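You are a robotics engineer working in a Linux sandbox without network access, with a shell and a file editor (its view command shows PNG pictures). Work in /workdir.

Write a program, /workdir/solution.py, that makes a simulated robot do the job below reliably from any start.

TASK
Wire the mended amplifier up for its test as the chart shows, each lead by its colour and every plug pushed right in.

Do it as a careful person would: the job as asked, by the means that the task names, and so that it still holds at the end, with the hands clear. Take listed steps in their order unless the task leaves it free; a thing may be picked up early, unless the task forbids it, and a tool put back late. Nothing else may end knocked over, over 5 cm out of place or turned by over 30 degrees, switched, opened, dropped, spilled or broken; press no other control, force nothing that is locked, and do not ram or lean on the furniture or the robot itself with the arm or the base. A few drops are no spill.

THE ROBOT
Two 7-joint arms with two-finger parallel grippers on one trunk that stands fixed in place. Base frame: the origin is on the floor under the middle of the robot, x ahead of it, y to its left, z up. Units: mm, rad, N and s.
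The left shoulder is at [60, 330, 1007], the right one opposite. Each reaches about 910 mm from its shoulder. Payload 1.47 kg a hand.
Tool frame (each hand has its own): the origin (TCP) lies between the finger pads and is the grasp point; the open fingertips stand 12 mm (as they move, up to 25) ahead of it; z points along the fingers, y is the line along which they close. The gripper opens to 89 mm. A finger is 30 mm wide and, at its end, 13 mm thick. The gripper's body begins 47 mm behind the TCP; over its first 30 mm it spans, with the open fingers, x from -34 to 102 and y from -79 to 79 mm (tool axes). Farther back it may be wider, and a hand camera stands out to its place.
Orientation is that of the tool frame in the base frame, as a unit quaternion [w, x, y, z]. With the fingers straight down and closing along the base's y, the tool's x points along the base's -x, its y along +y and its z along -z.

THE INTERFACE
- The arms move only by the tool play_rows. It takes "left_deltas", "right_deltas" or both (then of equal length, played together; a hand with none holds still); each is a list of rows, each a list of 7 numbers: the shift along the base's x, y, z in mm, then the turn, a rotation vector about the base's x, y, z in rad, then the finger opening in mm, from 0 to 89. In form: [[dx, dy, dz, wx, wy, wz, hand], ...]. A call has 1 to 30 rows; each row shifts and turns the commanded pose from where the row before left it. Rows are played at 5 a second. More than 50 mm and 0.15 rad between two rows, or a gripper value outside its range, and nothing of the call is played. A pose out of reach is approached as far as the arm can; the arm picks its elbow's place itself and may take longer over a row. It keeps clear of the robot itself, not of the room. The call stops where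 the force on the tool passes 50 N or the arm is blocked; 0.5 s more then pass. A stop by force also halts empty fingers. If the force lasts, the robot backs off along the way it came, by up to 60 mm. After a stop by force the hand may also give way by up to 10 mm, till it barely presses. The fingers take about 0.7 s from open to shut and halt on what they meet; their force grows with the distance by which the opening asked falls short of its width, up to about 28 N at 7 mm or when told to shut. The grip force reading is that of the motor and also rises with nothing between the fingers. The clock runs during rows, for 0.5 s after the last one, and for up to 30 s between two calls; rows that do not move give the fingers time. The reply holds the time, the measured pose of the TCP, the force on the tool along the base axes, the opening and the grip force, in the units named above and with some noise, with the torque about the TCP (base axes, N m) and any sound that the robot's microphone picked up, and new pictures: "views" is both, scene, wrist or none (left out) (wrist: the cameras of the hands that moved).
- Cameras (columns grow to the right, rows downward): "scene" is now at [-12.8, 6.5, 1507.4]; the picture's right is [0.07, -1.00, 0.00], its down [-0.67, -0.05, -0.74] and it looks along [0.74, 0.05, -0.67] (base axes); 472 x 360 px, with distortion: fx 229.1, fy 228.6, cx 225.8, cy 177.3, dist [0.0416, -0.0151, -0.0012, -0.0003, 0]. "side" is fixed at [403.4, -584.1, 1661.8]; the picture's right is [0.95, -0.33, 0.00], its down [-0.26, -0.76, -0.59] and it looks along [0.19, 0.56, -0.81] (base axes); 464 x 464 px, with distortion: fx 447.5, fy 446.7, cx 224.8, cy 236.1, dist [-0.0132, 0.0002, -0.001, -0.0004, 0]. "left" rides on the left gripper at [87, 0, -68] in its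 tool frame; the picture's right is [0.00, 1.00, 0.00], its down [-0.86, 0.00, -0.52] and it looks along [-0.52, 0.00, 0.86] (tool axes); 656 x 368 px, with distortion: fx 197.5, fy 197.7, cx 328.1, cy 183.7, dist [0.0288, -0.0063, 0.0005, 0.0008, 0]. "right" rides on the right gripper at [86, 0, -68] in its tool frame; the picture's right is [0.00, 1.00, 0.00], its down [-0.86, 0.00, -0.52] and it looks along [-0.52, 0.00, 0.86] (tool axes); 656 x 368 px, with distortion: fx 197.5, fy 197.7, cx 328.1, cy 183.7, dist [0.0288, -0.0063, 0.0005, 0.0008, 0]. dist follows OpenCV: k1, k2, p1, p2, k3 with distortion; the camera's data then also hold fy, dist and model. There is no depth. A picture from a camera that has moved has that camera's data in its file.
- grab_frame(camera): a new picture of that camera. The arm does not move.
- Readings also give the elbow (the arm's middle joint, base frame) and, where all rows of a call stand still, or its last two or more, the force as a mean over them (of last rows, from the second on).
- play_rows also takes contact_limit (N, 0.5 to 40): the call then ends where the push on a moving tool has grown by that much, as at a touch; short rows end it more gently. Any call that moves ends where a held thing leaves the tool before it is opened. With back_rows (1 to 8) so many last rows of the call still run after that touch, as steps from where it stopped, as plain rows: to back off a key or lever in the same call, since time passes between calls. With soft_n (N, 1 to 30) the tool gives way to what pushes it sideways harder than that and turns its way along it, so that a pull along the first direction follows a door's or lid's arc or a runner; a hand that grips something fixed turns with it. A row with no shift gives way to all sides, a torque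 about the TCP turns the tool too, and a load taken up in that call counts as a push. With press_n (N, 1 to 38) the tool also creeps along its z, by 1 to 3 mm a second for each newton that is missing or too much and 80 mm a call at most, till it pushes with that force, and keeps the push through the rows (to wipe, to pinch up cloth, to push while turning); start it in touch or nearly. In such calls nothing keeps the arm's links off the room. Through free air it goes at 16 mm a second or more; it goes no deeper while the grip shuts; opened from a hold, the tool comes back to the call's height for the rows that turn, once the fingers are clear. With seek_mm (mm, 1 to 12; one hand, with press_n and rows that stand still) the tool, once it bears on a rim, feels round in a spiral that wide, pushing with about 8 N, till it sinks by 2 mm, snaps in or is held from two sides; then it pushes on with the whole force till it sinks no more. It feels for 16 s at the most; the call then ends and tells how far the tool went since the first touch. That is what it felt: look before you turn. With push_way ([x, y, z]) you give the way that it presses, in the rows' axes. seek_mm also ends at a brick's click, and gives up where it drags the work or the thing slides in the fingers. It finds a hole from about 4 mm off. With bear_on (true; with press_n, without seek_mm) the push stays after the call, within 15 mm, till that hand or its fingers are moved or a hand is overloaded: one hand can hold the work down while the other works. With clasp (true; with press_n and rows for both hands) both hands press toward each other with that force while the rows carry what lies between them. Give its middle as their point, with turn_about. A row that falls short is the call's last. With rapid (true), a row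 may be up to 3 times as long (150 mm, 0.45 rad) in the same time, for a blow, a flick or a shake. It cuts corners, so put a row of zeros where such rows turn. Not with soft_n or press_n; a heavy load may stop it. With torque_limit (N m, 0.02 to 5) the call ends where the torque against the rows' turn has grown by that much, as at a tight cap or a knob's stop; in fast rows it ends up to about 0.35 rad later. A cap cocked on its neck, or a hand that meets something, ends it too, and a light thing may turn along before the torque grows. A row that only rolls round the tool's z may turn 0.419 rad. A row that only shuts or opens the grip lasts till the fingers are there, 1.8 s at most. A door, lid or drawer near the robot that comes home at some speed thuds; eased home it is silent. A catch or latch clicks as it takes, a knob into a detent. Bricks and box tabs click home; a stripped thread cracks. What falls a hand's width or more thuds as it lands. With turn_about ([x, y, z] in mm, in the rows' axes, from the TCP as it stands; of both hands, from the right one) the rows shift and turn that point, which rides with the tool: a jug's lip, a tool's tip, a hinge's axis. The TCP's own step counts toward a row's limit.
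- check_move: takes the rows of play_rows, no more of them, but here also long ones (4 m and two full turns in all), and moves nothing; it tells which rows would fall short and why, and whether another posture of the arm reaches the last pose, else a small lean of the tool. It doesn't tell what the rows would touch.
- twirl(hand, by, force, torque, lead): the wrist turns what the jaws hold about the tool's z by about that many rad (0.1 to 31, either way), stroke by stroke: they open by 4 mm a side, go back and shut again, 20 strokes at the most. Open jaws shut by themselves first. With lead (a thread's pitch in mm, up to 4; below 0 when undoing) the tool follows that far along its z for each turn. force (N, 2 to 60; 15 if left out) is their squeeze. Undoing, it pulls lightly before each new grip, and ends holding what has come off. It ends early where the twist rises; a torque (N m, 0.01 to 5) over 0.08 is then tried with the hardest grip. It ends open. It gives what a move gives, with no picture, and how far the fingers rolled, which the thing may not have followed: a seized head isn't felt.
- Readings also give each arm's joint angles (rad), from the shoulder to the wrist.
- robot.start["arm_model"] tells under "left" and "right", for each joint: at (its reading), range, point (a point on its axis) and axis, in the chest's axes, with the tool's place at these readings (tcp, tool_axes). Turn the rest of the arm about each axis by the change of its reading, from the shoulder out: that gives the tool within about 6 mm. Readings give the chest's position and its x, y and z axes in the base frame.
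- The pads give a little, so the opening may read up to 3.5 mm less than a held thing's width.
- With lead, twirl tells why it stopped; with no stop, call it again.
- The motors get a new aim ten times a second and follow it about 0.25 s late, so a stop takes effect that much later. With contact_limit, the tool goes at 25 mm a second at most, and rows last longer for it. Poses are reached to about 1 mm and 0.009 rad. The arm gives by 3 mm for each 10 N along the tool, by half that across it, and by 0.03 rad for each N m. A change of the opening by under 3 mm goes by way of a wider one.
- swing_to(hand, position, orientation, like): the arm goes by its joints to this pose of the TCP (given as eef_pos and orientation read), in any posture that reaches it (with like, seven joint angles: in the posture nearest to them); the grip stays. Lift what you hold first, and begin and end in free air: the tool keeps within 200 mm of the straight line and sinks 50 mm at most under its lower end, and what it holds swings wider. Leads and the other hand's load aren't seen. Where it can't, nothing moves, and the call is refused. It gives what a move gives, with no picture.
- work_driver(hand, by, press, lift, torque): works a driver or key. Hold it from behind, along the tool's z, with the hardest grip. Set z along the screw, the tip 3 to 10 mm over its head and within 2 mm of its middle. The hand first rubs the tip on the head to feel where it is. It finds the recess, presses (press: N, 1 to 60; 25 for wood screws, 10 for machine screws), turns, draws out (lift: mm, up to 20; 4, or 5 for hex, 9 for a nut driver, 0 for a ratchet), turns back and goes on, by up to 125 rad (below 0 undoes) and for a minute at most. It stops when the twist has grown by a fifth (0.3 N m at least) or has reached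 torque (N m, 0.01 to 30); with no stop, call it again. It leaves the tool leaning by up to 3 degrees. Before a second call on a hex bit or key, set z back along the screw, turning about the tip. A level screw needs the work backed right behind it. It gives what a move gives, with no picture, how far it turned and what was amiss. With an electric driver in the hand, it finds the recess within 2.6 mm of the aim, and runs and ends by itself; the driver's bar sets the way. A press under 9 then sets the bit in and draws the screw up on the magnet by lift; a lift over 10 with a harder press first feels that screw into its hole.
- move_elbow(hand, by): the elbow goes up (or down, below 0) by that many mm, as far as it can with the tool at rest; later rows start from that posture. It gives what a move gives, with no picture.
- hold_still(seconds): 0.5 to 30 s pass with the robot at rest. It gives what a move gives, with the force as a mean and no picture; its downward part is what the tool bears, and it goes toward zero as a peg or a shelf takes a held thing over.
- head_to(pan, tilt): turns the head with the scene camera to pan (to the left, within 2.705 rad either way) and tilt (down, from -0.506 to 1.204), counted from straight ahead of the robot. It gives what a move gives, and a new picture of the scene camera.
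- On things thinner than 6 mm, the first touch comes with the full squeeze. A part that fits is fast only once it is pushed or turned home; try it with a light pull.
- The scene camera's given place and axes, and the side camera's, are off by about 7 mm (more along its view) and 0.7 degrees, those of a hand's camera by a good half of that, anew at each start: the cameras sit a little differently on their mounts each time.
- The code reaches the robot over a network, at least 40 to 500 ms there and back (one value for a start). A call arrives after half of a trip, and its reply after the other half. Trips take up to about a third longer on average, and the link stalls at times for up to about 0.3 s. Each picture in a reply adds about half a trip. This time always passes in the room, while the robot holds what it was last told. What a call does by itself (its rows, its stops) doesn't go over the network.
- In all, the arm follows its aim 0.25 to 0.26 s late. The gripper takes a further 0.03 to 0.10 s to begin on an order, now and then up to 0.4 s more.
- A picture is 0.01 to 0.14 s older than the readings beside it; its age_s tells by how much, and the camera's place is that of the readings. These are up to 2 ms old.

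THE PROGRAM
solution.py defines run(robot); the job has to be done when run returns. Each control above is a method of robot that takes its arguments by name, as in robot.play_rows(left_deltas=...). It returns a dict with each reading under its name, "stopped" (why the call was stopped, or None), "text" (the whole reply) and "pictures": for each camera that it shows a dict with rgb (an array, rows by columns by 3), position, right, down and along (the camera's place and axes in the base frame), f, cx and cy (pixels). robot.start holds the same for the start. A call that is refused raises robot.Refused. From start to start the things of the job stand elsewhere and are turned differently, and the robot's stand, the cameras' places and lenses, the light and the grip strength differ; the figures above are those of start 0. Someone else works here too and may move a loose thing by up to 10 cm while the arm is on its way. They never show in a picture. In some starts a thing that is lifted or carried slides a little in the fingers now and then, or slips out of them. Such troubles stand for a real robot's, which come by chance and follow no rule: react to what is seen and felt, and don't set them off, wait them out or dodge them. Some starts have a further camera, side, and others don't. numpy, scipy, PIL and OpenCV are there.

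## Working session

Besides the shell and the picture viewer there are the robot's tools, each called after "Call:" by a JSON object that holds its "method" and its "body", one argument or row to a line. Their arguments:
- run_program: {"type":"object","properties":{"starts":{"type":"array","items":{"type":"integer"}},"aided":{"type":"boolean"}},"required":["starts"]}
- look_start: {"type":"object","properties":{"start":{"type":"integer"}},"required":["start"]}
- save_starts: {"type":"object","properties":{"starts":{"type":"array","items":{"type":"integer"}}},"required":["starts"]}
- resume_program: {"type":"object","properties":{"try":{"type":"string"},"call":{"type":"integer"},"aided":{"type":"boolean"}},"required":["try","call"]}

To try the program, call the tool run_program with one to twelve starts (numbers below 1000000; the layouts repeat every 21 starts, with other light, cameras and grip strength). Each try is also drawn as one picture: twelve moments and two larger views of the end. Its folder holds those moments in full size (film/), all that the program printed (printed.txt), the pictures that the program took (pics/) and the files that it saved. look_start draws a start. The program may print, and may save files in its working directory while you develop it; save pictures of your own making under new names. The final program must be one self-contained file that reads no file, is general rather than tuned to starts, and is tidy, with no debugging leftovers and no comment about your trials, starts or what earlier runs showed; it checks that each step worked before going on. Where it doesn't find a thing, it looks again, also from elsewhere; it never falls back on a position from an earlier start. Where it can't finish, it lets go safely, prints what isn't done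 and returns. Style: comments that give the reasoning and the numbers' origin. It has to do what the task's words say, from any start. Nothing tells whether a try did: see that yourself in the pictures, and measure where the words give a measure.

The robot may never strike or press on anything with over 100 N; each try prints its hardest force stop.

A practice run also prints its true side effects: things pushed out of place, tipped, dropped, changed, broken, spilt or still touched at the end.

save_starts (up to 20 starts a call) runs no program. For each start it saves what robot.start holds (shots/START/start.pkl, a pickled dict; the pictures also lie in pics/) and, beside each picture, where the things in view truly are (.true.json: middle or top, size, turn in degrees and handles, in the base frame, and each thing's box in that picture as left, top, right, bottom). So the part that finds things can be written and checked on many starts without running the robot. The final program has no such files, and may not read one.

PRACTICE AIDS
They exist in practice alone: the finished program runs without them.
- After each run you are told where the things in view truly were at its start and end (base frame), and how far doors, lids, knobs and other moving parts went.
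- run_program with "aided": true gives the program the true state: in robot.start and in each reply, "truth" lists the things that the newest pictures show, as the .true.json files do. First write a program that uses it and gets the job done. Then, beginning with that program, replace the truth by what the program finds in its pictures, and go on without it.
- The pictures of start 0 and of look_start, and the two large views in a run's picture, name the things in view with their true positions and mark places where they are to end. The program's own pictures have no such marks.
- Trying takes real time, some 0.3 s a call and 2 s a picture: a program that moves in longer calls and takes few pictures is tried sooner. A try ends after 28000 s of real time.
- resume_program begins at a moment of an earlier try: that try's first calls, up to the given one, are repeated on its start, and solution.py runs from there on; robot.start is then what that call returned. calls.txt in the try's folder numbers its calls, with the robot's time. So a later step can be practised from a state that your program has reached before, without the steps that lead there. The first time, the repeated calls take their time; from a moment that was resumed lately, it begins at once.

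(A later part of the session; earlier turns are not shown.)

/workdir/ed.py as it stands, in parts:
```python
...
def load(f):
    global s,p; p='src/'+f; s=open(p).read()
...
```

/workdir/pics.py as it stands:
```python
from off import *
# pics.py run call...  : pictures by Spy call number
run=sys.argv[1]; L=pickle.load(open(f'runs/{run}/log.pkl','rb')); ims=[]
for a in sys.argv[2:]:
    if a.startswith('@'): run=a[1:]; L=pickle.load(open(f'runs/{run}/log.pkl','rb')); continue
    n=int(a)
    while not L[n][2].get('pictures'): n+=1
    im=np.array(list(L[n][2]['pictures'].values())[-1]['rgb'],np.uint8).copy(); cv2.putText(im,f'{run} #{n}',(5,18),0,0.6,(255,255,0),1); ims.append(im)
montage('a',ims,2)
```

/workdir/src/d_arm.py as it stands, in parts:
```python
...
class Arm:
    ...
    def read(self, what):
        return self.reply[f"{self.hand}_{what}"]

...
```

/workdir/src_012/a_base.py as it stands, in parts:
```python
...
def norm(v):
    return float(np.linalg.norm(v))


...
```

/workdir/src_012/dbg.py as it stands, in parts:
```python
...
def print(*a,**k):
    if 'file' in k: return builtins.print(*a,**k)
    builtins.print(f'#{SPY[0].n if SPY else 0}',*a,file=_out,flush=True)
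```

```bash
cd /workdir; sed -i 's/| sed .s\/ /| uniq -f1 | awk '"'"'{k=$0; sub(\/^#[0-9]+\/,"",k); if (++c[k]<=2) print}'"'"' &/' n.sh; cat n.sh; awk -F'[# ]' '$2>=20 && $2<=125' runs/014_start3/notes.txt | sed 's/ \+/ /g' | cut -c1-150; python3 pics.py 014_start3 28 51 57 93 107 112; ls runs/014_start3/film
```

```text
# condensed notes: only the unusual lines
for r in "$@"; do for d in runs/${r}*; do echo "== $d"; grep -E "TROUBLE|CRASH|MISSING|real time|seek.*False|snap False|unplug|put down|carry:|heard|refused|Error|sweep st|plough st|tug|short of|snap True proud ([1-9]|-[2-9])|check: bare (\[.+\]|.*True)|flip [0-9]+ lean -?[0-9]" $d/notes.txt | uniq -f1 | awk '{k=$0; sub(/^#[0-9]+/,"",k); if (++c[k]<=2) print}' | sed 's/ \+/ /g' | cut -c1-${W:-130}; done; done
#23 red look [-66.8 24.1] [(562,52,747.5 y127 d0 s0.97), (604,83,747.5 y127 d0 s0.97)]
#23 left takes (562,52,747.5 y127 d0 s0.97) cost 1 flip 0 lean None
#27 measured (561,52,747.7 y127 d-1 s0.97) low 0.1
#30 take: short 0.3 past 5.2 width 11.6 shoulder [-18.7 0. 24.4] angle 8.1
#30 trail at [-140. -65. 0.]
#39 gauge 0.8 F [0.4 0.3 1.3]
#43 entry: off [0.8 0.1 3.3] left 13.9 F [-0.2 1.4 0.9]
#44 seek: [0.4 0.7 1.4] True
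#48 push: snap True proud 0.2 F 2.2 w 11.6 [-7.5 3.1 10. ] 0.1* [-7.5 3. 15. ] 0.2* [-5.9 1.9 14.3] 0.1*
#53 AFTER amplifier V+
#57 red look [-105. -30.] [(617,-22,747.5 y-42 d0 s0.95)]
#57 unplug amplifier V+
#63 ['heard: pop']
#64 trail at [-150. -65. 0.]
#73 gauge 6.4 F [0. 0.8 0.5]
#77 entry: off [-0.3 0.3 3.2] left 13.5 F [0.3 0.5 0.8]
#78 seek: [ 9. -0.9 4.1] False
#80 push: snap False proud 1.7 F 0.5 w 11.6
#86 TROUBLE red lead: the pin did not meet the case
#86 put down 23.323765497865832 (590,119,747.5 y171 d0 s1.00)
#96 red look [-81.2 61.4] [(569,146,747.5 y100 d0 s0.96)]
#96 left takes (569,146,747.5 y100 d0 s0.96) cost -10 flip 0 lean None
#100 measured (569,146,751.2 y101 d17 s0.96) low -1.4
#103 take: short -0.5 past 10.0 width 11.7 shoulder [-17.4 0. 19.3] angle 16.8
#103 trail at [-150. -65. 0.]
#104 carry: stopped in row 24 (left hand): the arm was blocked; the commanded pose is now the measured one 11.7
#104 TROUBLE red lead: the plug was not carried to its place
#104 put down inf inf
#112 red look [-132.9 89.5] [(549,151,747.5 y-176 d0 s0.84), (492,127,747.5 y149 d0 s0.74)]
#112 left takes (549,151,747.5 y-176 d0 s0.84) cost 56 flip 0 lean None
#116 measured (549,150,747.5 y-175 d-2 s0.83) low -0.3
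#119 take: short 0.4 past 5.1 width 11.8 shoulder [-19.8 -0. 24.8] angle 8.2
#119 trail at [-150. -65. 0.]
#120 ['heard: thud, thud']
#120 carry: stopped in row 17 (left hand): the held thing left the tool; the commanded pose is now the measured one 0.1
#120 TROUBLE red lead: the plug was not carried to its place
#123 red look [-121.6 92.2] []
#125 red look [-90. 0.] []
00_0s.png
01_72s.png
02_133s.png
03_244s.png
04_385s.png
05_593s.png
06_863s.png
07_1062s.png
08_1310s.png
09_1704s.png
10_2100s.png
11_2473s.png
```

View /workdir/v/a.png

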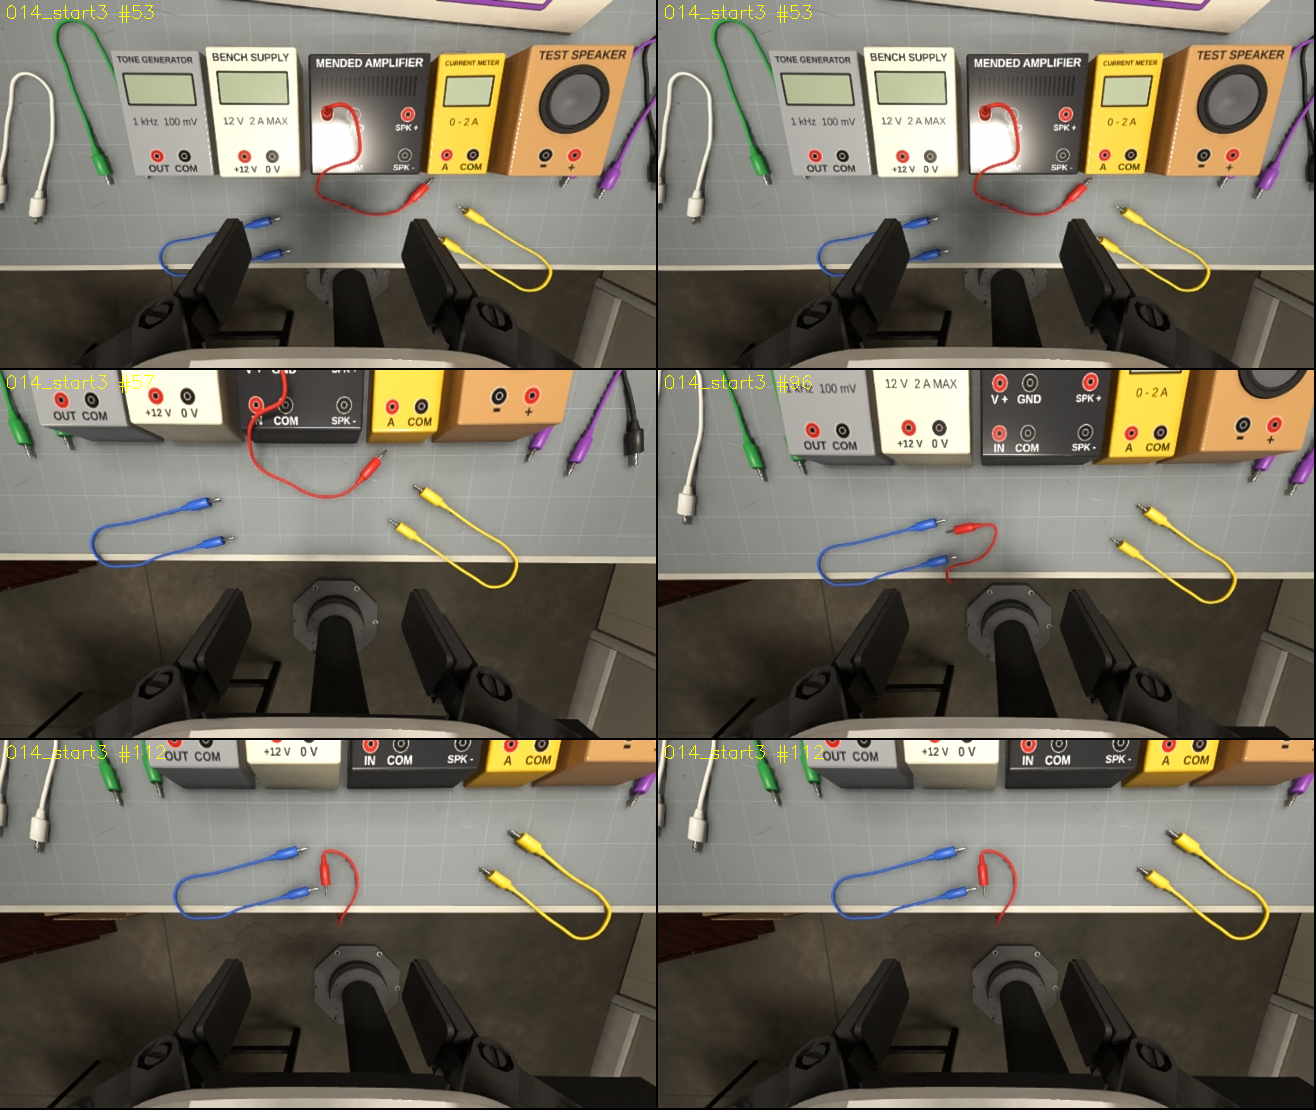

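```bash
cd /workdir; cat > t19.py <<'E'
from off import *
# both plugs of a colour, bench-local, per call
run,col,a,b=sys.argv[1],sys.argv[2],int(sys.argv[3]),int(sys.argv[4])
L=pickle.load(open(f'runs/{run}/log.pkl','rb')); o0=pickle.load(open(f'runs/{run}/bench.pkl','rb'))['origin']
np.set_printoptions(precision=0,suppress=True)
for n in range(a,b+1):
    name,k,o=L[n]
    if name!='play_rows': continue
    h='left' if 'left_deltas' in k else 'right'; p=np.array(o[h+'_eef_pos'])
    T=sorted([t for t in o.get('truth',[]) if t['name']==col+' plug'],key=lambda t:np.linalg.norm(np.array(t['centre'])-p))
    print(n,h[0],p-o0,'F',np.array(o[h+'_force']),*[f"{np.array(t['centre'])-o0} t{t['tilt']}" for t in T],(o['stopped'] or '')[:70])
E
python3 t19.py 014_start3 red 30 39;  python3 t19.py 014_start3 red 61 90; python3 t19.py 014_start3 red 103 108; python3 t19.py 014_start3 red 119 120
```

```text
30 l [-105.  -12.   27.] F [ 0.  0. -0.] [-115.    1.    6.] t90 [-72.  32.   6.] t90 
31 l [-184.  -65.  399.] F [ 1.  0. -1.] [-179.  -65.  372.] t42 [-50. -73. 102.] t29 
32 l [-184.  -65.  399.] F [ 0. -0. -0.] [-179.  -65.  372.] t42 [-113.  -81.   87.] t17 
33 l [-185.   24.  242.] F [-1. -1.  0.] [-180.   24.  215.] t42 [-124.  -84.    7.] t74 
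34 l [-160.   63.  150.] F [ 0. -0.  0.] [-138.   63.  133.] t1 [ -69. -122.    7.] t74 
35 l [-149.  155.  125.] F [ 0.  0. -0.] [-127.  155.  108.] t0 [-37. -98.   7.] t74 
36 l [-150.  194.  126.] F [ 0. -1. -1.] [-128.  194.  109.] t0 [-52. -59.   6.] t90 
37 l [-71.  44.  88.] F [ 0. -1. -1.] [-50.  44.  71.] t0 [-49. -64.   9.] t98 
38 l [12. 46. 89.] F [-0. -0. -0.] [34. 45. 71.] t0 [-42. -61.   6.] t90 
39 l [12. 45. 80.] F [0. 0. 1.] [34. 45. 63.] t0 [-42. -61.   6.] t90 stopped in row 9 (left hand): the force on the tool changed by as much
61 l [27. 45. 68.] F [-0. -1. -0.] [45. 46. 48.] t1 [-49. -88.   6.] t90 
62 l [27. 45. 70.] F [-3.  2.  5.] [45. 45. 48.] t2 [-48. -88.   6.] t90 
63 l [29. 44. 90.] F [ 1. -0.  1.] [47. 45. 65.] t1 [-48. -87.   6.] t90 
64 l [16. 44. 90.] F [0. 0. 0.] [34. 45. 64.] t0 [-48. -87.   6.] t90 
65 l [-195.  -67.  399.] F [-0. -1.  1.] [-197.  -66.  368.] t37 [-237.  -92.  188.] t13 
66 l [-195.  -67.  399.] F [ 1. -0.  0.] [-196.  -66.  368.] t37 [-213.  -60.  183.] t14 
67 l [-196.   24.  240.] F [0. 0. 0.] [-197.   25.  209.] t37 [-214.   46.   25.] t13 
68 l [-160.   64.  149.] F [ 0.  0. -0.] [-141.   65.  124.] t1 [-168.   69.  -72.] t13 
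69 l [-149.  155.  126.] F [ 0. -1. -0.] [-131.  155.  100.] t0 [-171.  117.  -90.] t13 
70 l [-150.  194.  125.] F [ 1. -0. -0.] [-132.  194.   99.] t0 [-171.  146.  -89.] t15 
71 l [-67.  44.  90.] F [-1. -1. -0.] [-48.  45.  64.] t0 [-187.  119.  -53.] t12 
72 l [15. 44. 89.] F [-0.  0. -1.] [32. 44. 64.] t12 [-169.   70.    5.] t75 
73 l [16. 44. 87.] F [0. 1. 0.] [32. 45. 63.] t13 [-169.   70.    5.] t75 stopped in row 4 (left hand): the force on the tool changed by as much
74 l [40. 46. 89.] F [0. 1. 0.] [56. 46. 64.] t13 [-151.   70.    7.] t71 
75 l [27. 46. 91.] F [-0.  1.  0.] [43. 46. 66.] t13 [-154.   72.    6.] t81 
76 l [27. 44. 90.] F [ 1. -0.  0.] [43. 45. 66.] t13 [-154.   72.    6.] t81 
77 l [29. 45. 86.] F [0. 0. 1.] [44. 45. 62.] t17 [-154.   72.    6.] t82 stopped in row 7 (left hand): the force on the tool changed by as much
78 l [34. 44. 75.] F [-1. -0.  4.] [48. 44. 59.] t38 [-145.   74.    6.] t87 stopped in row 2 (left hand): it sank and bears again, or is held from
79 l [36. 43. 73.] F [-1. -0.  2.] [49. 44. 58.] t44 [-148.   95.    6.] t90 stopped in row 6 (left hand): the held thing left the tool; the comman
80 l [36. 44. 73.] F [0. 1. 0.] [49. 44. 58.] t44 [-148.   95.    6.] t90 
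81 l [36. 43. 73.] F [-0. -0.  0.] [52. 45. 60.] t24 [-147.   97.    6.] t87 
82 l [28. 46. 70.] F [2. 1. 2.] [52. 48. 60.] t21 [-151.  100.    6.] t89 
83 l [28. 46. 70.] F [2. 1. 3.] [52. 45. 60.] t21 [-151.  100.    6.] t89 
84 l [28. 45. 91.] F [ 0. -0.  0.] [52. 45. 82.] t21 [-149.   98.    6.] t87 
85 l [17. 45. 91.] F [1. 0. 0.] [41. 44. 82.] t21 [-150.   99.    6.] t90 
86 l [16. 46. 71.] F [ 0. -1.  3.] [40. 45. 62.] t21 [-151.  100.    6.] t90 
87 l [-82.  61. 130.] F [-1.  0. -0.] [-58.  61. 120.] t21 [-155.  101.    6.] t90 
88 l [-82.  61. 131.] F [-0. -0. -1.] [-87.  91.   7.] t87 [-159.  105.    9.] t68 
89 l [-83.  61.  44.] F [ 0. -0.  2.] [-102.   90.    6.] t90 [-165.  105.    6.] t96 
90 l [-81.  61.  33.] F [0. 0. 0.] [-101.   90.    6.] t90 [-174.  118.    4.] t90 stopped in row 7 (left hand): the force on the tool changed by as much
103 l [-101.   85.   26.] F [-0. -1. -0.] [-103.   96.    7.] t74 [-176.  103. -189.] t16 
104 l [-134.   88.  307.] F [ -1.  -3. -11.] [-136.   89.  284.] t62 [-179.   58.  -48.] t5 stopped in row 24 (left hand): the arm was blocked; the commanded pose
105 l [-132.   90.   48.] F [ 1. -0. -1.] [-134.   90.   26.] t65 [-174.   63. -216.] t21 
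106 l [-133.   90.   33.] F [ 1. -0.  1.] [-136.   89.   10.] t65 [-193.   60. -220.] t16 stopped in row 8 (left hand): the force on the tool changed by as much
107 l [-133.   91.   33.] F [ 0.  0. -0.] [-131.   92.    6.] t90 [-194.   60. -220.] t16 
108 l [-133.   90.  101.] F [-0. -1.  0.] [-131.   92.    6.] t90 [-194.   60. -220.] t16 
119 l [-113.   92.   27.] F [-0. -1.  0.] [-129.   91.    6.] t90 [-195.   60. -219.] t16 
120 l [-108.   92.  357.] F [-1. -0.  2.] [-280.  -60. -735.] t90 [-530. -137. -691.] t90 stopped in row 17 (left hand): the held thing left the tool; the comma
```

```bash
cd /workdir; cat > t15.py <<'E'
from off import *
import re
np.set_printoptions(precision=0)
for run in sys.argv[1:]:
    L=pickle.load(open(f'runs/{run}/log.pkl','rb')); b=pickle.load(open(f'runs/{run}/bench.pkl','rb'))['origin']; col=None
    N=open(f'runs/{run}/notes.txt').read().split('\n')
    for i,l in enumerate(N):
        m=re.match(r'#(\d+) (\w+) look',l)
        if m: col=m[2]
        m=re.match(r'#(\d+) +trail at (.*)',l)
        if m:
            n=int(m[1]); out=[]; top=max(range(n+1,n+4),key=lambda k:(round(max(L[k][2].get(h+'_eef_pos',[0,0,0])[2] for h in('left','right'))/20),k))
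            for k in (top,top+1,top+2,top+4):
                T=[np.array(t['centre'])-b for t in L[k][2].get('truth',[]) if t['name']==col+' plug']
                if len(T)==2: out.append(min(T,key=lambda c:c[2]))
            nx=next(x for x in N[i:] if ' look ' in x)
            print(run[9:],col,m[2],*out,[(int(x)-round(b[0]),int(y)-round(b[1]),w) for x,y,w in re.findall(r'\((\d+),(-?\d+),\S+ (y-?\d+)',nx)[:1]])
E
python3 t15.py $(ls runs | grep 014) | sed 's/\. */ /g; s/  */ /g'
```

```text
3 red [-140 -65 0 ] [-113 -81 87 ] [-124 -84 7 ] [ -69 -122 7 ] [-52 -59 6 ] [(-53, -81, 'y-42')]
3 red [-150 -65 0 ] [-213 -60 183 ] [-214 46 25 ] [-168 69 -72 ] [-171 146 -89 ] [(-101, 87, 'y100')]
3 red [-150 -65 0 ] [-193 60 -220 ] [-194 60 -220 ] [-194 60 -220 ] [-194 60 -220 ] [(-121, 92, 'y-176')]
3 red [-150 -65 0 ] [-280 -60 -735 ] [-280 -64 -736 ] [-280 -64 -736 ] [-280 -64 -736 ] []
3 blue [-150 125 0 ] [-128 133 88 ] [-121 112 9 ] [-121 110 7 ] [-116 78 7 ] [(-97, 65, 'y119')]
3 black [-150 165 0 ] [-130 168 82 ] [-123 149 7 ] [-124 149 7 ] [-120 124 6 ] [(-100, 114, 'y121')]
3 yellow [-140 215 0 ] [-117 212 83 ] [-112 193 7 ] [-113 191 7 ] [-109 169 6 ] [(-96, 157, 'y115')]
3 purple [-150 -215 0 ] [(-105, -183, 'y-116')]
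3 green [-140 185 0 ] [-118 186 81 ] [-109 172 7 ] [-109 172 7 ] [-113 166 6 ] [(-94, 168, 'y120')]
3 white [-150 -295 0 ] [(-103, -257, 'y-119')]
4 red [-140 155 0 ] [-118 144 87 ] [-108 132 7 ] [-106 132 7 ] [-109 119 6 ] [(-81, 113, 'y124')]
4 blue [-140 125 0 ] [-114 129 86 ] [-114 111 7 ] [-115 110 7 ] [-119 103 6 ] [(-96, 89, 'y122')]
4 black [-150 125 0 ] [-164 130 81 ] [-148 105 7 ] [-149 106 7 ] [-148 93 7 ] [(-125, 80, 'y131')]
4 yellow [-150 215 0 ] [-135 213 85 ] [-121 196 7 ] [-120 194 6 ] [-122 182 6 ] [(-88, 154, 'y114')]
4 purple [-140 -215 0 ] [(-90, -191, 'y-127')]
4 green [-140 185 0 ] [-116 189 82 ] [-113 175 7 ] [-113 173 7 ] [-119 169 6 ] [(-121, 159, 'y121')]
4 white [-150 -295 0 ] [(-107, -236, 'y-119')]
6 red [-140 -105 0 ] [-113 -96 86 ] [-106 -88 7 ] [-106 -86 7 ] [-110 -80 6 ] [(-81, -71, 'y-127')]
6 blue [-140 125 0 ] [-112 126 87 ] [-106 111 8 ] [-107 110 7 ] [-112 104 6 ] [(-90, 94, 'y125')]
6 black [-140 185 0 ] [-117 183 83 ] [-113 166 7 ] [-114 165 7 ] [-110 141 6 ] [(-93, 131, 'y117')]
6 yellow [-140 215 0 ] [-115 210 85 ] [-118 198 7 ] [-119 196 7 ] [-114 170 6 ] [(-101, 159, 'y114')]
6 green [-140 185 0 ] [-123 185 84 ] [-113 167 8 ] [-115 166 7 ] [-112 145 7 ] [(-98, 135, 'y115')]
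6 purple [-140 -215 0 ] [(-125, -228, 'y-77')]
6 white [-150 -235 0 ] [(-111, -180, 'y-121')]
7 red [-140 -65 0 ] [-113 -61 86 ] [-105 -50 7 ] [-104 -50 7 ] [-111 -43 6 ] [(-81, -40, 'y-122')]
7 blue [-140 125 0 ] [-113 122 88 ] [-104 113 7 ] [-104 112 7 ] [-110 107 6 ] [(-90, 94, 'y122')]
7 black [-140 185 0 ] [-118 182 84 ] [-118 174 7 ] [-119 172 7 ] [-115 144 7 ] [(-96, 138, 'y118')]
7 yellow [-140 215 0 ] [-121 224 87 ] [-113 196 7 ] [-113 194 7 ] [-109 171 6 ] [(-96, 161, 'y114')]
7 green [-140 185 0 ] [-124 181 87 ] [-115 164 7 ] [-114 160 6 ] [-117 154 6 ] [(-99, 147, 'y124')]
7 purple [-140 -215 0 ] [(-90, -178, 'y-123')]
7 white [-150 -235 0 ] [(-105, -196, 'y-110')]
```

```bash
cd /workdir && wc -l src/*.py && cat b.sh && cat src/e7.py 2>/dev/null || cat e7.py
```

```text
  161 src/a_base.py
  137 src/b_bench.py
   63 src/c_chart.py
  158 src/c_leads.py
  117 src/d_arm.py
   35 src/dbg.py
  120 src/e_job.py
  501 src/f_wire.py
 1292 total
cd /workdir; ./mk.sh src/a_base.py src/b_bench.py src/c_leads.py src/c_chart.py src/d_arm.py src/e_job.py src/f_wire.py src/dbg.py ${1:-e7.py}; python3 -m py_compile solution.py; date
def run(robot):
    robot=Spy(robot); job=Job(robot)
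    try:
        job.survey()
        b=dict(job.bench.__dict__); b['sightings']=[]; pickle.dump(b,open('bench.pkl','wb'))
        for _ in range(3):
            for c in job.order():
                job.wire(c)
            job.check()
            if len(job.filled)==14: break
        job.look_at(job.bench.place((10,0,0)))
        print('MISSING',[n for n in SOCKETS if n not in job.filled])
    except Exception:
        import traceback; print('CRASH',traceback.format_exc())
    finally:
        robot.save()
```

```bash
cd /workdir && cat src/f_wire.py | head -520
```

```text
# ---------------------------------------------------------------- the wiring

# A plug is taken across its body and stood up by tipping the hand. The fingers lean 8 degrees
# toward the pin, so that the hand later slopes down to the socket and clears the cases.
GRIP_ANGLE = 8.0
FINGER_TIP = 25.0  # Ahead of the TCP when the fingers are nearly shut.
GRIP_BACK = 20.0  # The pads' middle behind the shoulder: their edge stays 5 mm off the case.
NARROW = 22.0  # Opening round a lying plug: 5 mm to spare on either side.
SLIM = 18.0  # Opening at a socket: the fingers then pass between neighbours 30 mm away.
ENTERED = 12.0  # A plug less proud than this has its 15 mm pin in the hole.
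HOME = 1.5  # One that stands on a cable, 3.6 mm thick, stays prouder than this.
HANG = 400.0  # A lead hangs 370 mm down from the hand.
STRIP = -105.0  # The middle of the free strip between the cases and the bench's front edge.


class Hold:
    """How a plug lies in the fingers: its shoulder in the hand's frame, and the angle by which
    its pin points out of the plane of the fingertips."""

    def __init__(self, shoulder, angle):
        self.shoulder, self.angle = shoulder, angle
        self.axis = vec(-np.cos(np.radians(angle)), 0, np.sin(np.radians(angle)))

    @classmethod
    def squarely(cls, angle, depth):
        """The usual hold, with the fingertips `depth` mm past the plug's axis."""
        rise = np.radians(angle)
        return cls(vec(-GRIP_BACK * np.cos(rise), 0, FINGER_TIP - depth + GRIP_BACK * np.sin(rise)), angle)


STANDING = Hold.squarely(12.0, 7.0)


def others(colour):
    return [other for other in COLOURS if other != colour]


class Job(Lookout):
    def __init__(self, robot):
        super().__init__(robot)
        self.filled = {}  # The colour of the plug in each socket.
        self.failures = []  # Where the lead at hand was taken in vain since its last plug went in.
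        self.hold = STANDING

    # ---- where the hand has to be

    def grip_place(self, plug, yaw, lean):
        """The TCP's place for taking a lying plug, with the fingertips down on the bench."""
        fingers = tool_axes(yaw, lean)[:, 2]
        middle = plug.shoulder - GRIP_BACK * plug.axis
        if lean * np.cos(np.radians(yaw - plug.yaw)) > 11:
            middle = middle + 12 * plug.axis  # The pads' low corner would miss the body's rear end.
        depth = (middle[2] - self.bench.top - 15 * abs(np.sin(np.radians(lean)))) / -fingers[2]
        return middle + (min(depth, 11.0) - FINGER_TIP) * fingers

    def socket_pose(self, hold, name):
        """Place, yaw and lean of the hand when the plug that it holds is home in a socket."""
        yaw, lean = self.bench.yaw + 180, hold.angle - 90
        return self.bench.socket(name) - tool_axes(yaw, lean) @ hold.shoulder, yaw, lean

    def room(self, place, yaw, lean):
        """The gap between the hand and the nearest case or standing plug."""
        hand = np.concatenate([np.stack(np.meshgrid(*np.linspace(low, high, 5).T), -1).reshape(-1, 3)
                               for low, high in gripper_boxes(NARROW)])
        local = self.bench.local(place + hand @ tool_axes(yaw, lean).T)
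        boxes = [((CASE_FRONT, right, -10), (CASE_BACK, left, height)) for left, right, height in CASES.values()]
        boxes += [(LAYOUT[name] - (6, 6, 0), LAYOUT[name] + (6, 6, 40)) for name in self.filled]
        return min(np.linalg.norm(np.maximum(np.maximum(np.array(low) - local, local - high), 0), axis=-1).min()
                   for low, high in boxes)

    def socket_cost(self, arm, name):
        """How awkward a socket is for an arm; it grows as the arm has to cross the robot's middle."""
        across = -SIDE[arm.hand] * self.bench.socket(name)[1]
        spare = arm.spare(*self.socket_pose(Hold.squarely(GRIP_ANGLE, 3), name))
        return np.inf if spare < 20 or across > 230 else across / 3 + max(0, across - 130)

    def pick_cost(self, arm, plug, yaw, lean):
        """How awkward it is to take a plug this way, by reach, room and what lies round it."""
        place = self.grip_place(plug, yaw, lean)
        spare, room = arm.spare(place, yaw, lean), self.room(place, yaw, lean)
        if spare < 6 or room < 2:
            return np.inf
        failures = sum(norm(where - plug.middle) < 20 for where in self.failures)
        under_fingers = sum(self.clutter(COLOURS, plug.middle + aside * heading(plug.yaw + 90), plug.yaw, 24, 7)
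                            for aside in (19, -19))
        return (under_fingers + self.clutter(others(plug.colour), plug.middle, plug.yaw, 24, 12) + max(0, 50 - spare)
                + 3 * max(0, 15 - room) + 300 * max(0, 0.9 - plug.score) + 200 * failures)

    # ---- taking a plug up

    def find(self, colour):
        """The loose plugs of a lead: it is sought where it was last seen, then along the bench."""
        last = self.last_seen[colour]
        stations = [self.bench.place((back, left, 0)) for back, left in
                    ((-90, 0), (-90, 200), (-90, -200), (0, 420), (0, -420))]
        doubtful = []
        for place in [last] + sorted(stations, key=lambda station: norm(station - last)):
            plugs = self.look_at(place).plugs(colour, 0.65)
            print(colour, "look", self.bench.local(place)[:2], plugs)
            if plugs and plugs[0].score > 0.8:
                self.last_seen[colour] = plugs[0].middle
                return [plug for plug in plugs if plug.score > 0.75]
            doubtful += plugs
        return distinct(doubtful)

    def measure(self, arm, plug, grip_yaw):
        """Measure a plug from close by. Two pictures from either side of it give its height
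        and dip too, for a springy cable often props up its end."""
        def hover(aside, yaw, lean):
            # The plug is kept 14 degrees off the fingers' direction; they hide what lies beyond 38.
            camera = vec(*plug.middle[:2], self.bench.top + 185) + aside * heading(plug.yaw + 90)
            camera -= 180 * np.tan(np.radians(lean + 14)) * heading(yaw)
            return camera - tool_axes(yaw, lean) @ CAMERA, yaw, lean

        ways = [(grip_yaw, lean) for lean in (0, -12, 12, -25)] + [(arm.easy_yaw(plug.middle), -25)]
        way = max(ways, key=lambda way: min(20, *(arm.spare(*hover(aside, *way)) for aside in (45, -45))))
        arm.grip = NARROW
        self.travel(arm, *hover(45, *way))
        looks = [Look(arm.picture(), self.bench)]
        if not arm.go(hover(-45, *way), rest=2):
            raise Trouble("the arm did not get to its place")
        looks.append(Look(arm.picture(), self.bench))
        guesses = [Plug(plug.colour, plug.middle + UP * lift, plug.yaw, dip) for lift, dip in ((0, 0), (4, 14), (9, 28))]
        seen = max((guess.fitted(looks) for guess in guesses), key=lambda fit: fit.score)
        print("   measured", seen, "low", round(seen.lowest() - self.bench.top, 1))
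        if seen.score < 0.6 or norm(seen.middle - plug.middle) > 20:
            raise Trouble("the plug is not where it was seen")
        gap = seen.lowest() - self.bench.top
        if gap < 2:  # It lies on the bench; a dip within the fit's error of 3 degrees is none.
            seen = Plug(seen.colour, seen.middle, seen.yaw, seen.dip * (abs(seen.dip) > 3.5))
            seen = Plug(seen.colour, seen.middle - UP * (seen.lowest() - self.bench.top), seen.yaw, seen.dip)
        return seen

    def reach_down(self, arm, place, yaw, lean):
        """Set the fingertips on the bench; slowly at the end, for a plug may lie under one."""
        if not arm.go((place + 45 * UP, yaw, lean), (place + 13 * UP, None, None), step=20, rest=2):
            raise Trouble("the hand did not get down to the bench")
        arm.shift(place - 1.5 * UP - arm.pose[0], step=1.8, contact_limit=3)

    def take(self, arm, plug, yaw, lean):
        """Grip a lying plug and tell how it sits in the fingers."""
        place = self.grip_place(plug, yaw, lean)
        self.reach_down(arm, place, yaw, lean)
        short = arm.pose[0][2] - place[2]
        # Fingers that stop short stand on another lead, or on the plug itself.
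        past = plug.middle[2] - (arm.pose[0] + FINGER_TIP * arm.axes[:, 2])[2] + 15 * abs(np.sin(np.radians(lean)))
        width = arm.set_grip(0.0) if past > 3 else NARROW
        position, axes = arm.pose
        shoulder = axes.T @ (plug.shoulder - position) * (1, 0, 1)
        pin = axes.T @ plug.axis
        hold = Hold(shoulder, np.degrees(np.arctan2(pin[2], -pin[0])))
        print(f"   take: short {short:.1f} past {past:.1f} width {width} shoulder {shoulder} angle {hold.angle:.1f}")
        if not 9.5 < width < 13.2:
            self.let_go(arm)
            raise Trouble("the fingers did not close on one plug")
        return hold

    def let_go(self, arm):
        arm.set_grip(NARROW)
        arm.shift(70 * UP, step=20)

    def carry(self, arm, *stops, step=25.0, rest=0):
        if not arm.go(*stops, step=step, rest=rest) or arm.read("grip_width") < 9:
            print("   carry:", arm.reply["stopped"], arm.read("grip_width"))
            raise Trouble("the plug was not carried to its place")

    def put_down(self, arm, colour):
        """Lay the held plug on a bare part of the bench, where the arm can take it well."""
        bench, angle = self.bench, self.hold.angle
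        tether = [bench.socket(name) for name in self.filled if self.filled[name] == colour]
        anchor = tether[0] if tether else arm.position
        flipped = abs(angle) > 90
        lean = wrap(angle + 180) if flipped else angle
        z = max(arm.position[2], bench.top + (130 if tether or arm.lean < -45 else 90))
        options = []
        for back, left in itertools.product((-130, -110, -80, -40, 10), range(-480, 481, 30)):
            middle = bench.place((back, left, PLUG_RADIUS))
            if 90 < norm(middle - anchor) < 230:
                # The cable trails behind, and turns the plug to point away from where it came.
                plug = Plug(colour, middle, bearing(middle - anchor))
                plug.score, yaw = 1.0, plug.yaw + 180 * flipped
                over = vec(*self.grip_place(plug, yaw, lean)[:2], z)
                spare = min(arm.spare(over, *way) for way in
                            np.linspace((arm.yaw, arm.lean), (arm.wound(over, yaw), lean), 6))
                options.append((self.pick_cost(arm, plug, plug.yaw, GRIP_ANGLE) + self.pick_cost(arm, plug, yaw, lean)
                                + norm(middle - arm.position) / 5 + 5 * max(0, 30 - spare), plug, over, yaw))
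        cost, plug, over, yaw = min(options, key=lambda option: option[0], default=(np.inf,) * 4)
        print("   put down", cost, plug)
        if cost < np.inf:
            arm.go((vec(*arm.position[:2], z), None, None), (over, None, None), step=25)
            arm.go((over, yaw, lean))
        arm.go((vec(*arm.position[:2], bench.top + 45), None, max(arm.lean, -30)), step=20)
        arm.go((vec(*arm.position[:2], bench.top + 20), None, None), step=3, contact_limit=3)
        self.last_seen[colour] = arm.position
        self.let_go(arm)

    def tug(self, colour):
        """Pull a loose lead into the open by a straight piece of its cable, where neither plug
        can be taken: they may lie too close together, on a case or over the bench's edge."""
        options, points = [], self.litter[colour]
        for point in points[self.bench.local(points)[:, 0] > -155][::12]:
            near = points[np.linalg.norm(points - point, axis=1) < 16]
            spreads, ways = np.linalg.eigh(np.cov(near.T)) if len(near) > 20 else ((0, 1, 1), None)
            if spreads[1] < 0.05 * spreads[2]:
                for arm, flip, lean in itertools.product(self.arms.values(), (0, 180), (0, -15)):
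                    piece = Plug(colour, near.mean(0), bearing(ways[:, 2]) + flip)
                    piece.score = 1.0
                    options.append((self.pick_cost(arm, piece, piece.yaw, lean) - 4 * lean, arm, piece, lean))
        cost, arm, piece, lean = min(options, key=lambda option: option[0], default=(np.inf,) * 4)
        print("   tug", cost, piece)
        if cost == np.inf:
            raise Trouble("no part of it can be taken")
        self.failures = [piece.middle]
        place, arm.grip = self.grip_place(piece, piece.yaw, lean), NARROW
        self.travel(self.use(arm.hand), place + 90 * UP, piece.yaw, lean)
        self.reach_down(arm, place, piece.yaw, lean)
        arm.set_grip(0.0)
        self.hold, self.litter[colour] = Hold.squarely(lean, 2.0), np.empty((0, 3))
        self.put_down(arm, colour)

    # ---- carrying a plug to its socket

    def trail_spot(self, arm, colour, first, second):
        """Where in the strip the lead's free plug is to come down: bare, and to one side of the
        first socket, so that it ends up lying along the strip with its cable behind it."""
        bench, options = self.bench, []
        for back, aside in itertools.product((-150, -140, -130), (*range(-210, -100, 20), *range(110, 220, 20))):
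            spot = vec(back, LAYOUT[first][1] + aside, 0)
            if arm.spare(bench.place(spot + (-45, 0, HANG)), bench.yaw + 180, -40) > 15:
                wrong_side = aside * (LAYOUT[second][1] - LAYOUT[first][1]) < 0
                landing = bench.place(spot + (25, -np.sign(aside) * 20, 0))
                options.append((self.clutter(others(colour), landing, bench.yaw, 45, 65)
                                + abs(back + 145) + abs(abs(aside) - 170) + 60 * wrong_side, spot))
        return min(options, key=lambda option: option[0], default=(np.inf, None))

    def trail(self, arm, colour, first, second):
        """Lift the whole lead clear of the others, and lay its free end down on the way in."""
        bench = self.bench
        spot = self.trail_spot(arm, colour, first, second)[1]
        side, here = np.sign(spot[1] - LAYOUT[first][1]), bench.local(arm.position)
        print("   trail at", spot)
        above = spot + (-45, 0, 0)  # The cable leaves the plug toward the back and hangs down behind it.
        self.carry(arm, (arm.position + 30 * UP, None, None),
                   (bench.place((here[0] - 30 * (here[0] > -50), here[1], 135)), None, None),
                   (bench.place((min(here[0], -60), here[1], 260)), bench.yaw + 180, -15),
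                   (bench.place((STRIP, here[1], HANG)), None, -40),
                   (bench.place((STRIP, spot[1] + np.clip(here[1] - spot[1], -80, 80), HANG)), None, None),
                   (bench.place(above + HANG * UP), None, None))
        arm.play(arm.still(20))  # The hanging end swings; that dies away within 4 s.
        self.last_seen[colour] = bench.place(spot + (35, -side * 35, 0))
        self.carry(arm, (bench.place(above + (0, 0, HANG - 50)), None, None),
                   (bench.place(above + (0, -side * 90, 240)), None, None))
        # Going well past the socket draws the cable out. That swings its bow round to the side,
        # and keeps it from being pushed ahead of the plug and onto the socket.
        self.carry(arm, (bench.place((-160, LAYOUT[first][1] - side * 20, 150)), None, self.hold.angle - 90))
        self.carry(arm, (bench.place((-150, spot[1] - side * 220, 125)), None, None))
        if not arm.go((bench.place((-150, spot[1] - side * 260, 125)), None, None), step=15):
            print("   short of the overshoot", bench.local(arm.position))

    def throw_back(self, arm, first, second):
        """Bring a lead's second plug over, so that the slack falls behind the sockets."""
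        bench, here, goal = self.bench, self.bench.local(arm.position), LAYOUT[second]
        tie = LAYOUT[first] + 40 * UP
        middle = (tie + goal) / 2
        print("   throw back from", here)
        self.carry(arm, (bench.place((here[0] + 10, here[1] + 0.2 * (tie[1] - here[1]), 110)), None, None),
                   (bench.place((-60, middle[1], 230)), bench.yaw + 180, -15),
                   (bench.place((tie[0] - 40, middle[1], tie[2] + 205)), None, -35),
                   (bench.place((goal[0] - 40, goal[1], 170)), None, -30))

    # ---- at the socket

    def tip(self, arm, name):
        """Where the tip of the held pin is, counted from a socket's mouth."""
        position, axes = arm.pose
        return position + axes @ (self.hold.shoulder + PIN_LENGTH * self.hold.axis) - self.bench.socket(name)

    def over(self, name, back, left, height):
        """The pose of the hand that puts the pin's tip so far from a socket's mouth."""
        seat, yaw, lean = self.socket_pose(self.hold, name)
        return seat + about_z(self.bench.yaw) @ (back, left, PIN_LENGTH + height), yaw, lean

    def approach(self, arm, name):
        """Bring the pin to a socket from the front, low down. Loops of cable are thus shoved
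        back; from above they would be pressed onto the socket."""
        before = -50 - LAYOUT[name][0]
        self.carry(arm, self.over(name, before, 0, 45), self.over(name, before, 0, 8))
        self.carry(arm, self.over(name, -12, 0, 8), step=10)

    def gauge(self, arm, name):
        """Touch the case with the pin, to learn just how far the plug sticks out of the fingers."""
        if arm.go(self.over(name, -12, 0, -10), step=1.3, contact_limit=3):
            raise Trouble("the pin did not meet the case")
        error = self.tip(arm, name)[2]
        print(f"   gauge {error:.1f} F {np.array(arm.read('force'))}")
        self.hold = Hold(self.hold.shoulder + error * self.hold.axis, self.hold.angle)

    def plough(self, arm, name, side):
        """Push cables that lie on a socket off it with the pin's tip: backward, and with a side
        given also that way, in front of the neighbouring plugs."""
        strokes = [(-18, -12 * side, 7), (-18, -12 * side, 1.5), (-18, 35 * side, 1.5), (-12, 0, 1.5)] * abs(side)
        if strokes and not arm.go(self.over(name, -12, 0, 7), *(self.over(name, *stroke) for stroke in strokes),
                                  step=5, contact_limit=8):
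            print("   sweep stopped", self.tip(arm, name), arm.read("force"))
            self.carry(arm, (arm.position + 5 * UP, None, None), self.over(name, -12, 0, 7), step=5)
        if not arm.go(self.over(name, -12, 0, 1.5), self.over(name, 22 if side else 13, 0, 1.5), step=5, contact_limit=8):
            print("   plough stopped", self.tip(arm, name), arm.read("force"))
        self.carry(arm, self.over(name, 0, 0, 3), step=6, rest=2)

    def enter(self, arm, name):
        """Put the pin into a socket; if it meets the rim, feel round for the hole."""
        off = self.tip(arm, name)
        arm.shift(-off * (1, 1, 0), rest=1)
        arm.shift((-10 - off[2]) * UP, step=1.5, contact_limit=5)
        print(f"   entry: off {off} left {self.tip(arm, name)[2] + 15:.1f} F {np.array(arm.read('force'))}")
        if self.tip(arm, name)[2] + PIN_LENGTH > ENTERED:
            arm.play(arm.still(2), press_n=12, seek_mm=6, push_way=[0, 0, -1])
            arm.aim_here()
            print("   seek:", self.tip(arm, name) + 15 * UP, arm.snapped)
        return self.tip(arm, name)[2] + PIN_LENGTH <= ENTERED

    def push(self, arm, name):
        """Push the plug down; returns how far it then stands proud. Its spring takes up to 15 N;
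        beyond 20 N it slides in the fingers. Under load the arm gives askew, which would jam
        the pin, so each step also yields to what pushes the hand sideways."""
        step = -UP * np.clip(self.tip(arm, name)[2] + PIN_LENGTH + 7, 7, 12)
        trace = []
        for _ in range(6):
            if not arm.shift(step, step=3.0, rest=2):
                break
            force = np.array(arm.read("force"))
            trace.append(f"{force} {self.tip(arm, name)[2] + 15:.1f}{'*' * arm.snapped}")
            wanted = 16.0 if arm.snapped else 20.0
            if force[2] > wanted - 2.5 and norm(force[:2]) < 0.5 * force[2]:
                break
            step = np.clip(vec(0.2, 0.15, 0.7) * (force - wanted * UP), -7, 4)  # The arm's give, mm per N.
        arm.go((arm.pose[0], None, None), rest=2)
        proud = self.tip(arm, name)[2] + PIN_LENGTH
        print(f"   push: snap {arm.snapped} proud {proud:.1f} F {arm.read('force')[2]} w {arm.read('grip_width')}", *trace)
        return proud

    def take_standing(self, arm, name, proud):
        """Take a fresh, square hold of a plug that stands in a socket."""
        seat, yaw, lean = self.socket_pose(STANDING, name)
        arm.set_grip(SLIM)
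        arm.go((seat + (proud + 1) * UP, yaw, lean), step=10, rest=2)
        if not 9.5 < arm.set_grip(0.0) < 13.2:
            self.back_away(arm)
            raise Trouble("no plug stands in the socket")
        self.hold = STANDING

    def back_away(self, arm):
        forward = -heading(self.bench.yaw)
        arm.set_grip(SLIM)
        arm.shift(8 * UP + 45 * forward, step=12)
        arm.shift(30 * UP + 110 * forward, step=25)

    def insert(self, arm, name, other_end):
        """Plug in what the hand holds. A plug is home when its spring is heard to snap and its
        shoulder is down on the case. What stops it short is a cable under the shoulder."""
        self.approach(arm, name)
        toward = 1 if self.bench.local(other_end)[1] > LAYOUT[name][1] else -1
        for side in (0, toward, -toward, toward):
            self.gauge(arm, name)
            self.plough(arm, name, side)
            arm.snapped = False
            entered = self.enter(arm, name)
            if entered:
                proud = self.push(arm, name)
                if arm.snapped and proud < HOME:
                    return self.back_away(arm)
                # It may also have slid or turned in the fingers. Let go, the socket holds it upright.
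                self.take_standing(arm, name, max(proud, 2.0))
            self.pull_out(arm, name)
            if not entered and side:
                break
        raise Trouble("the plug did not go in")

    def pull_out(self, arm, name):
        popped = arm.popped
        self.carry(arm, (arm.position + (12 - self.tip(arm, name)[2]) * UP, None, None), step=3)
        arm.popped = popped
        self.carry(arm, self.over(name, -12, 0, 10), step=6)

    def take_plugged(self, name):
        """Go to a plug that was left in a socket and take hold of it."""
        arm = self.use(min(HANDS, key=lambda hand: self.socket_cost(self.arms[hand], name)))
        seat, yaw, lean = self.socket_pose(STANDING, name)
        forward, arm.grip = -heading(self.bench.yaw), SLIM
        self.travel(arm, seat + 40 * UP + 150 * forward, yaw, lean)
        arm.go((seat + 8 * UP + (45 + LAYOUT[name][0]) * forward, None, None), step=20)
        self.take_standing(arm, name, 0.0)
        return arm

    def unplug(self, name):
        """Pull a plug out again, to lay its lead out anew."""
        del self.filled[name]
        arm = self.take_plugged(name)
        self.pull_out(arm, name)
        return arm

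    # ---- the job

    def choose(self, plugs, colour, free):
        """The best way to take one of the plugs, and whether it leads straight to the socket.
        If none does, a plug is taken any way round and only moved to a better place."""
        options = []
        for plug, arm in itertools.product(plugs, self.arms.values()):
            onward = self.socket_cost(arm, free[0])
            if len(free) == 2:
                onward += min(self.trail_spot(arm, colour, *free)[0], 1e9) / 5
            options.append((self.pick_cost(arm, plug, plug.yaw, GRIP_ANGLE) + onward, arm, plug, 0, None))
            options += [(self.pick_cost(arm, plug, plug.yaw + flip, lean) + 400 + abs(lean), arm, plug, flip, lean)
                        for flip in (0, 180) for lean in (0, -12, 12, -24, 24)]
        return min(options, key=lambda option: option[0], default=(np.inf,) * 5)

    def advance(self, colour, free):
        """One step with a lead: plug one end in, or at least put it where that can be done."""
        cost, arm, plug, flip, lean = self.choose(self.find(colour), colour, free)
        plugged = next((name for name in self.chart[colour] if name in self.filled), None)
        if cost < 1e6 and len(self.failures) < 4:
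            print(f"   {arm.hand} takes {plug} cost {cost:.0f} flip {flip} lean {lean}")
            self.failures.append(plug.middle)
            plug = self.measure(self.use(arm.hand), plug, plug.yaw + flip)
            self.hold = self.take(arm, plug, plug.yaw + flip, max(GRIP_ANGLE - plug.dip, 0) if lean is None else lean)
        elif plugged:
            print("   unplug", plugged)
            self.failures.clear()
            arm, free, lean = self.unplug(plugged), [plugged, free[0]], None
        else:
            return self.tug(colour)
        self.litter[colour] = np.empty((0, 3))
        if lean is not None:
            return self.put_down(arm, colour)
        if len(free) == 2:
            self.trail(arm, colour, *free)
            self.insert(arm, free[0], self.last_seen[colour])
        else:
            self.throw_back(arm, plugged, free[0])
            self.insert(arm, free[0], self.bench.socket(plugged))
        self.filled[free[0]] = colour
        self.failures.clear()
        self.look_at(self.bench.socket(free[0]) - (30, 0, 0), arm.hand); print("   AFTER", free[0])  # DEBUG

    def withdraw(self, colour):
        """Lay down what a hand may still hold, and park it."""
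        for hand in list(self.busy):
            arm = self.arms[hand]
            if arm.grip == 0 and arm.read("grip_width") > 2:
                self.put_down(arm, colour)
            self.park(arm)

    def wire(self, colour):
        """Plug both ends of a lead in: a rear socket first, else the one nearer the middle."""
        sockets = sorted(self.chart[colour], key=lambda name: (-LAYOUT[name][0], abs(LAYOUT[name][1])))
        self.failures.clear()
        for _ in range(14):
            free = [name for name in sockets if name not in self.filled]
            if not free:
                return
            try:
                self.advance(colour, free)
            except Trouble as trouble:
                print(f"TROUBLE {colour} lead: {trouble}")
            self.withdraw(colour)

    def order(self):
        """Leads with a rear socket come first, as plugs in front would bar the hand's way to it;
        among equals, those that lie in the strip, which the others need."""
        def rank(colour):
            return (-max(LAYOUT[name][0] for name in self.chart[colour]),
                    abs(self.bench.local(self.last_seen[colour])[1]))
        return sorted(COLOURS, key=rank)

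    def check(self):
        """Look whether all plugs are still in. A socket that shows bare is tried by hand; if a
        plug was heard to pop out and none shows bare, they all are, until it snaps back."""
        views = [self.look_at(self.bench.place((-50, left, 0))).view for left in (150, -120)]
        bare = [name for name in self.filled
                if any(find_socket(view, name, self.bench.socket(name), 2, rings_only=True) is not None for view in views)]
        popped = any(arm.popped for arm in self.arms.values())
        print("check: bare", bare, "popped", popped)
        for arm in self.arms.values():
            arm.popped = False
        for name in bare or popped * sorted(self.filled, key=lambda name: LAYOUT[name][0]):
            colour = self.filled[name]
            try:
                arm = self.take_plugged(name)
            except Trouble as trouble:
                print(f"TROUBLE {name}: {trouble}")
                del self.filled[name]
                self.withdraw(colour)
                continue
            arm.snapped = False
            self.push(arm, name)
            self.back_away(arm)
            self.withdraw(colour)
            if arm.snapped and not bare:
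                break
```

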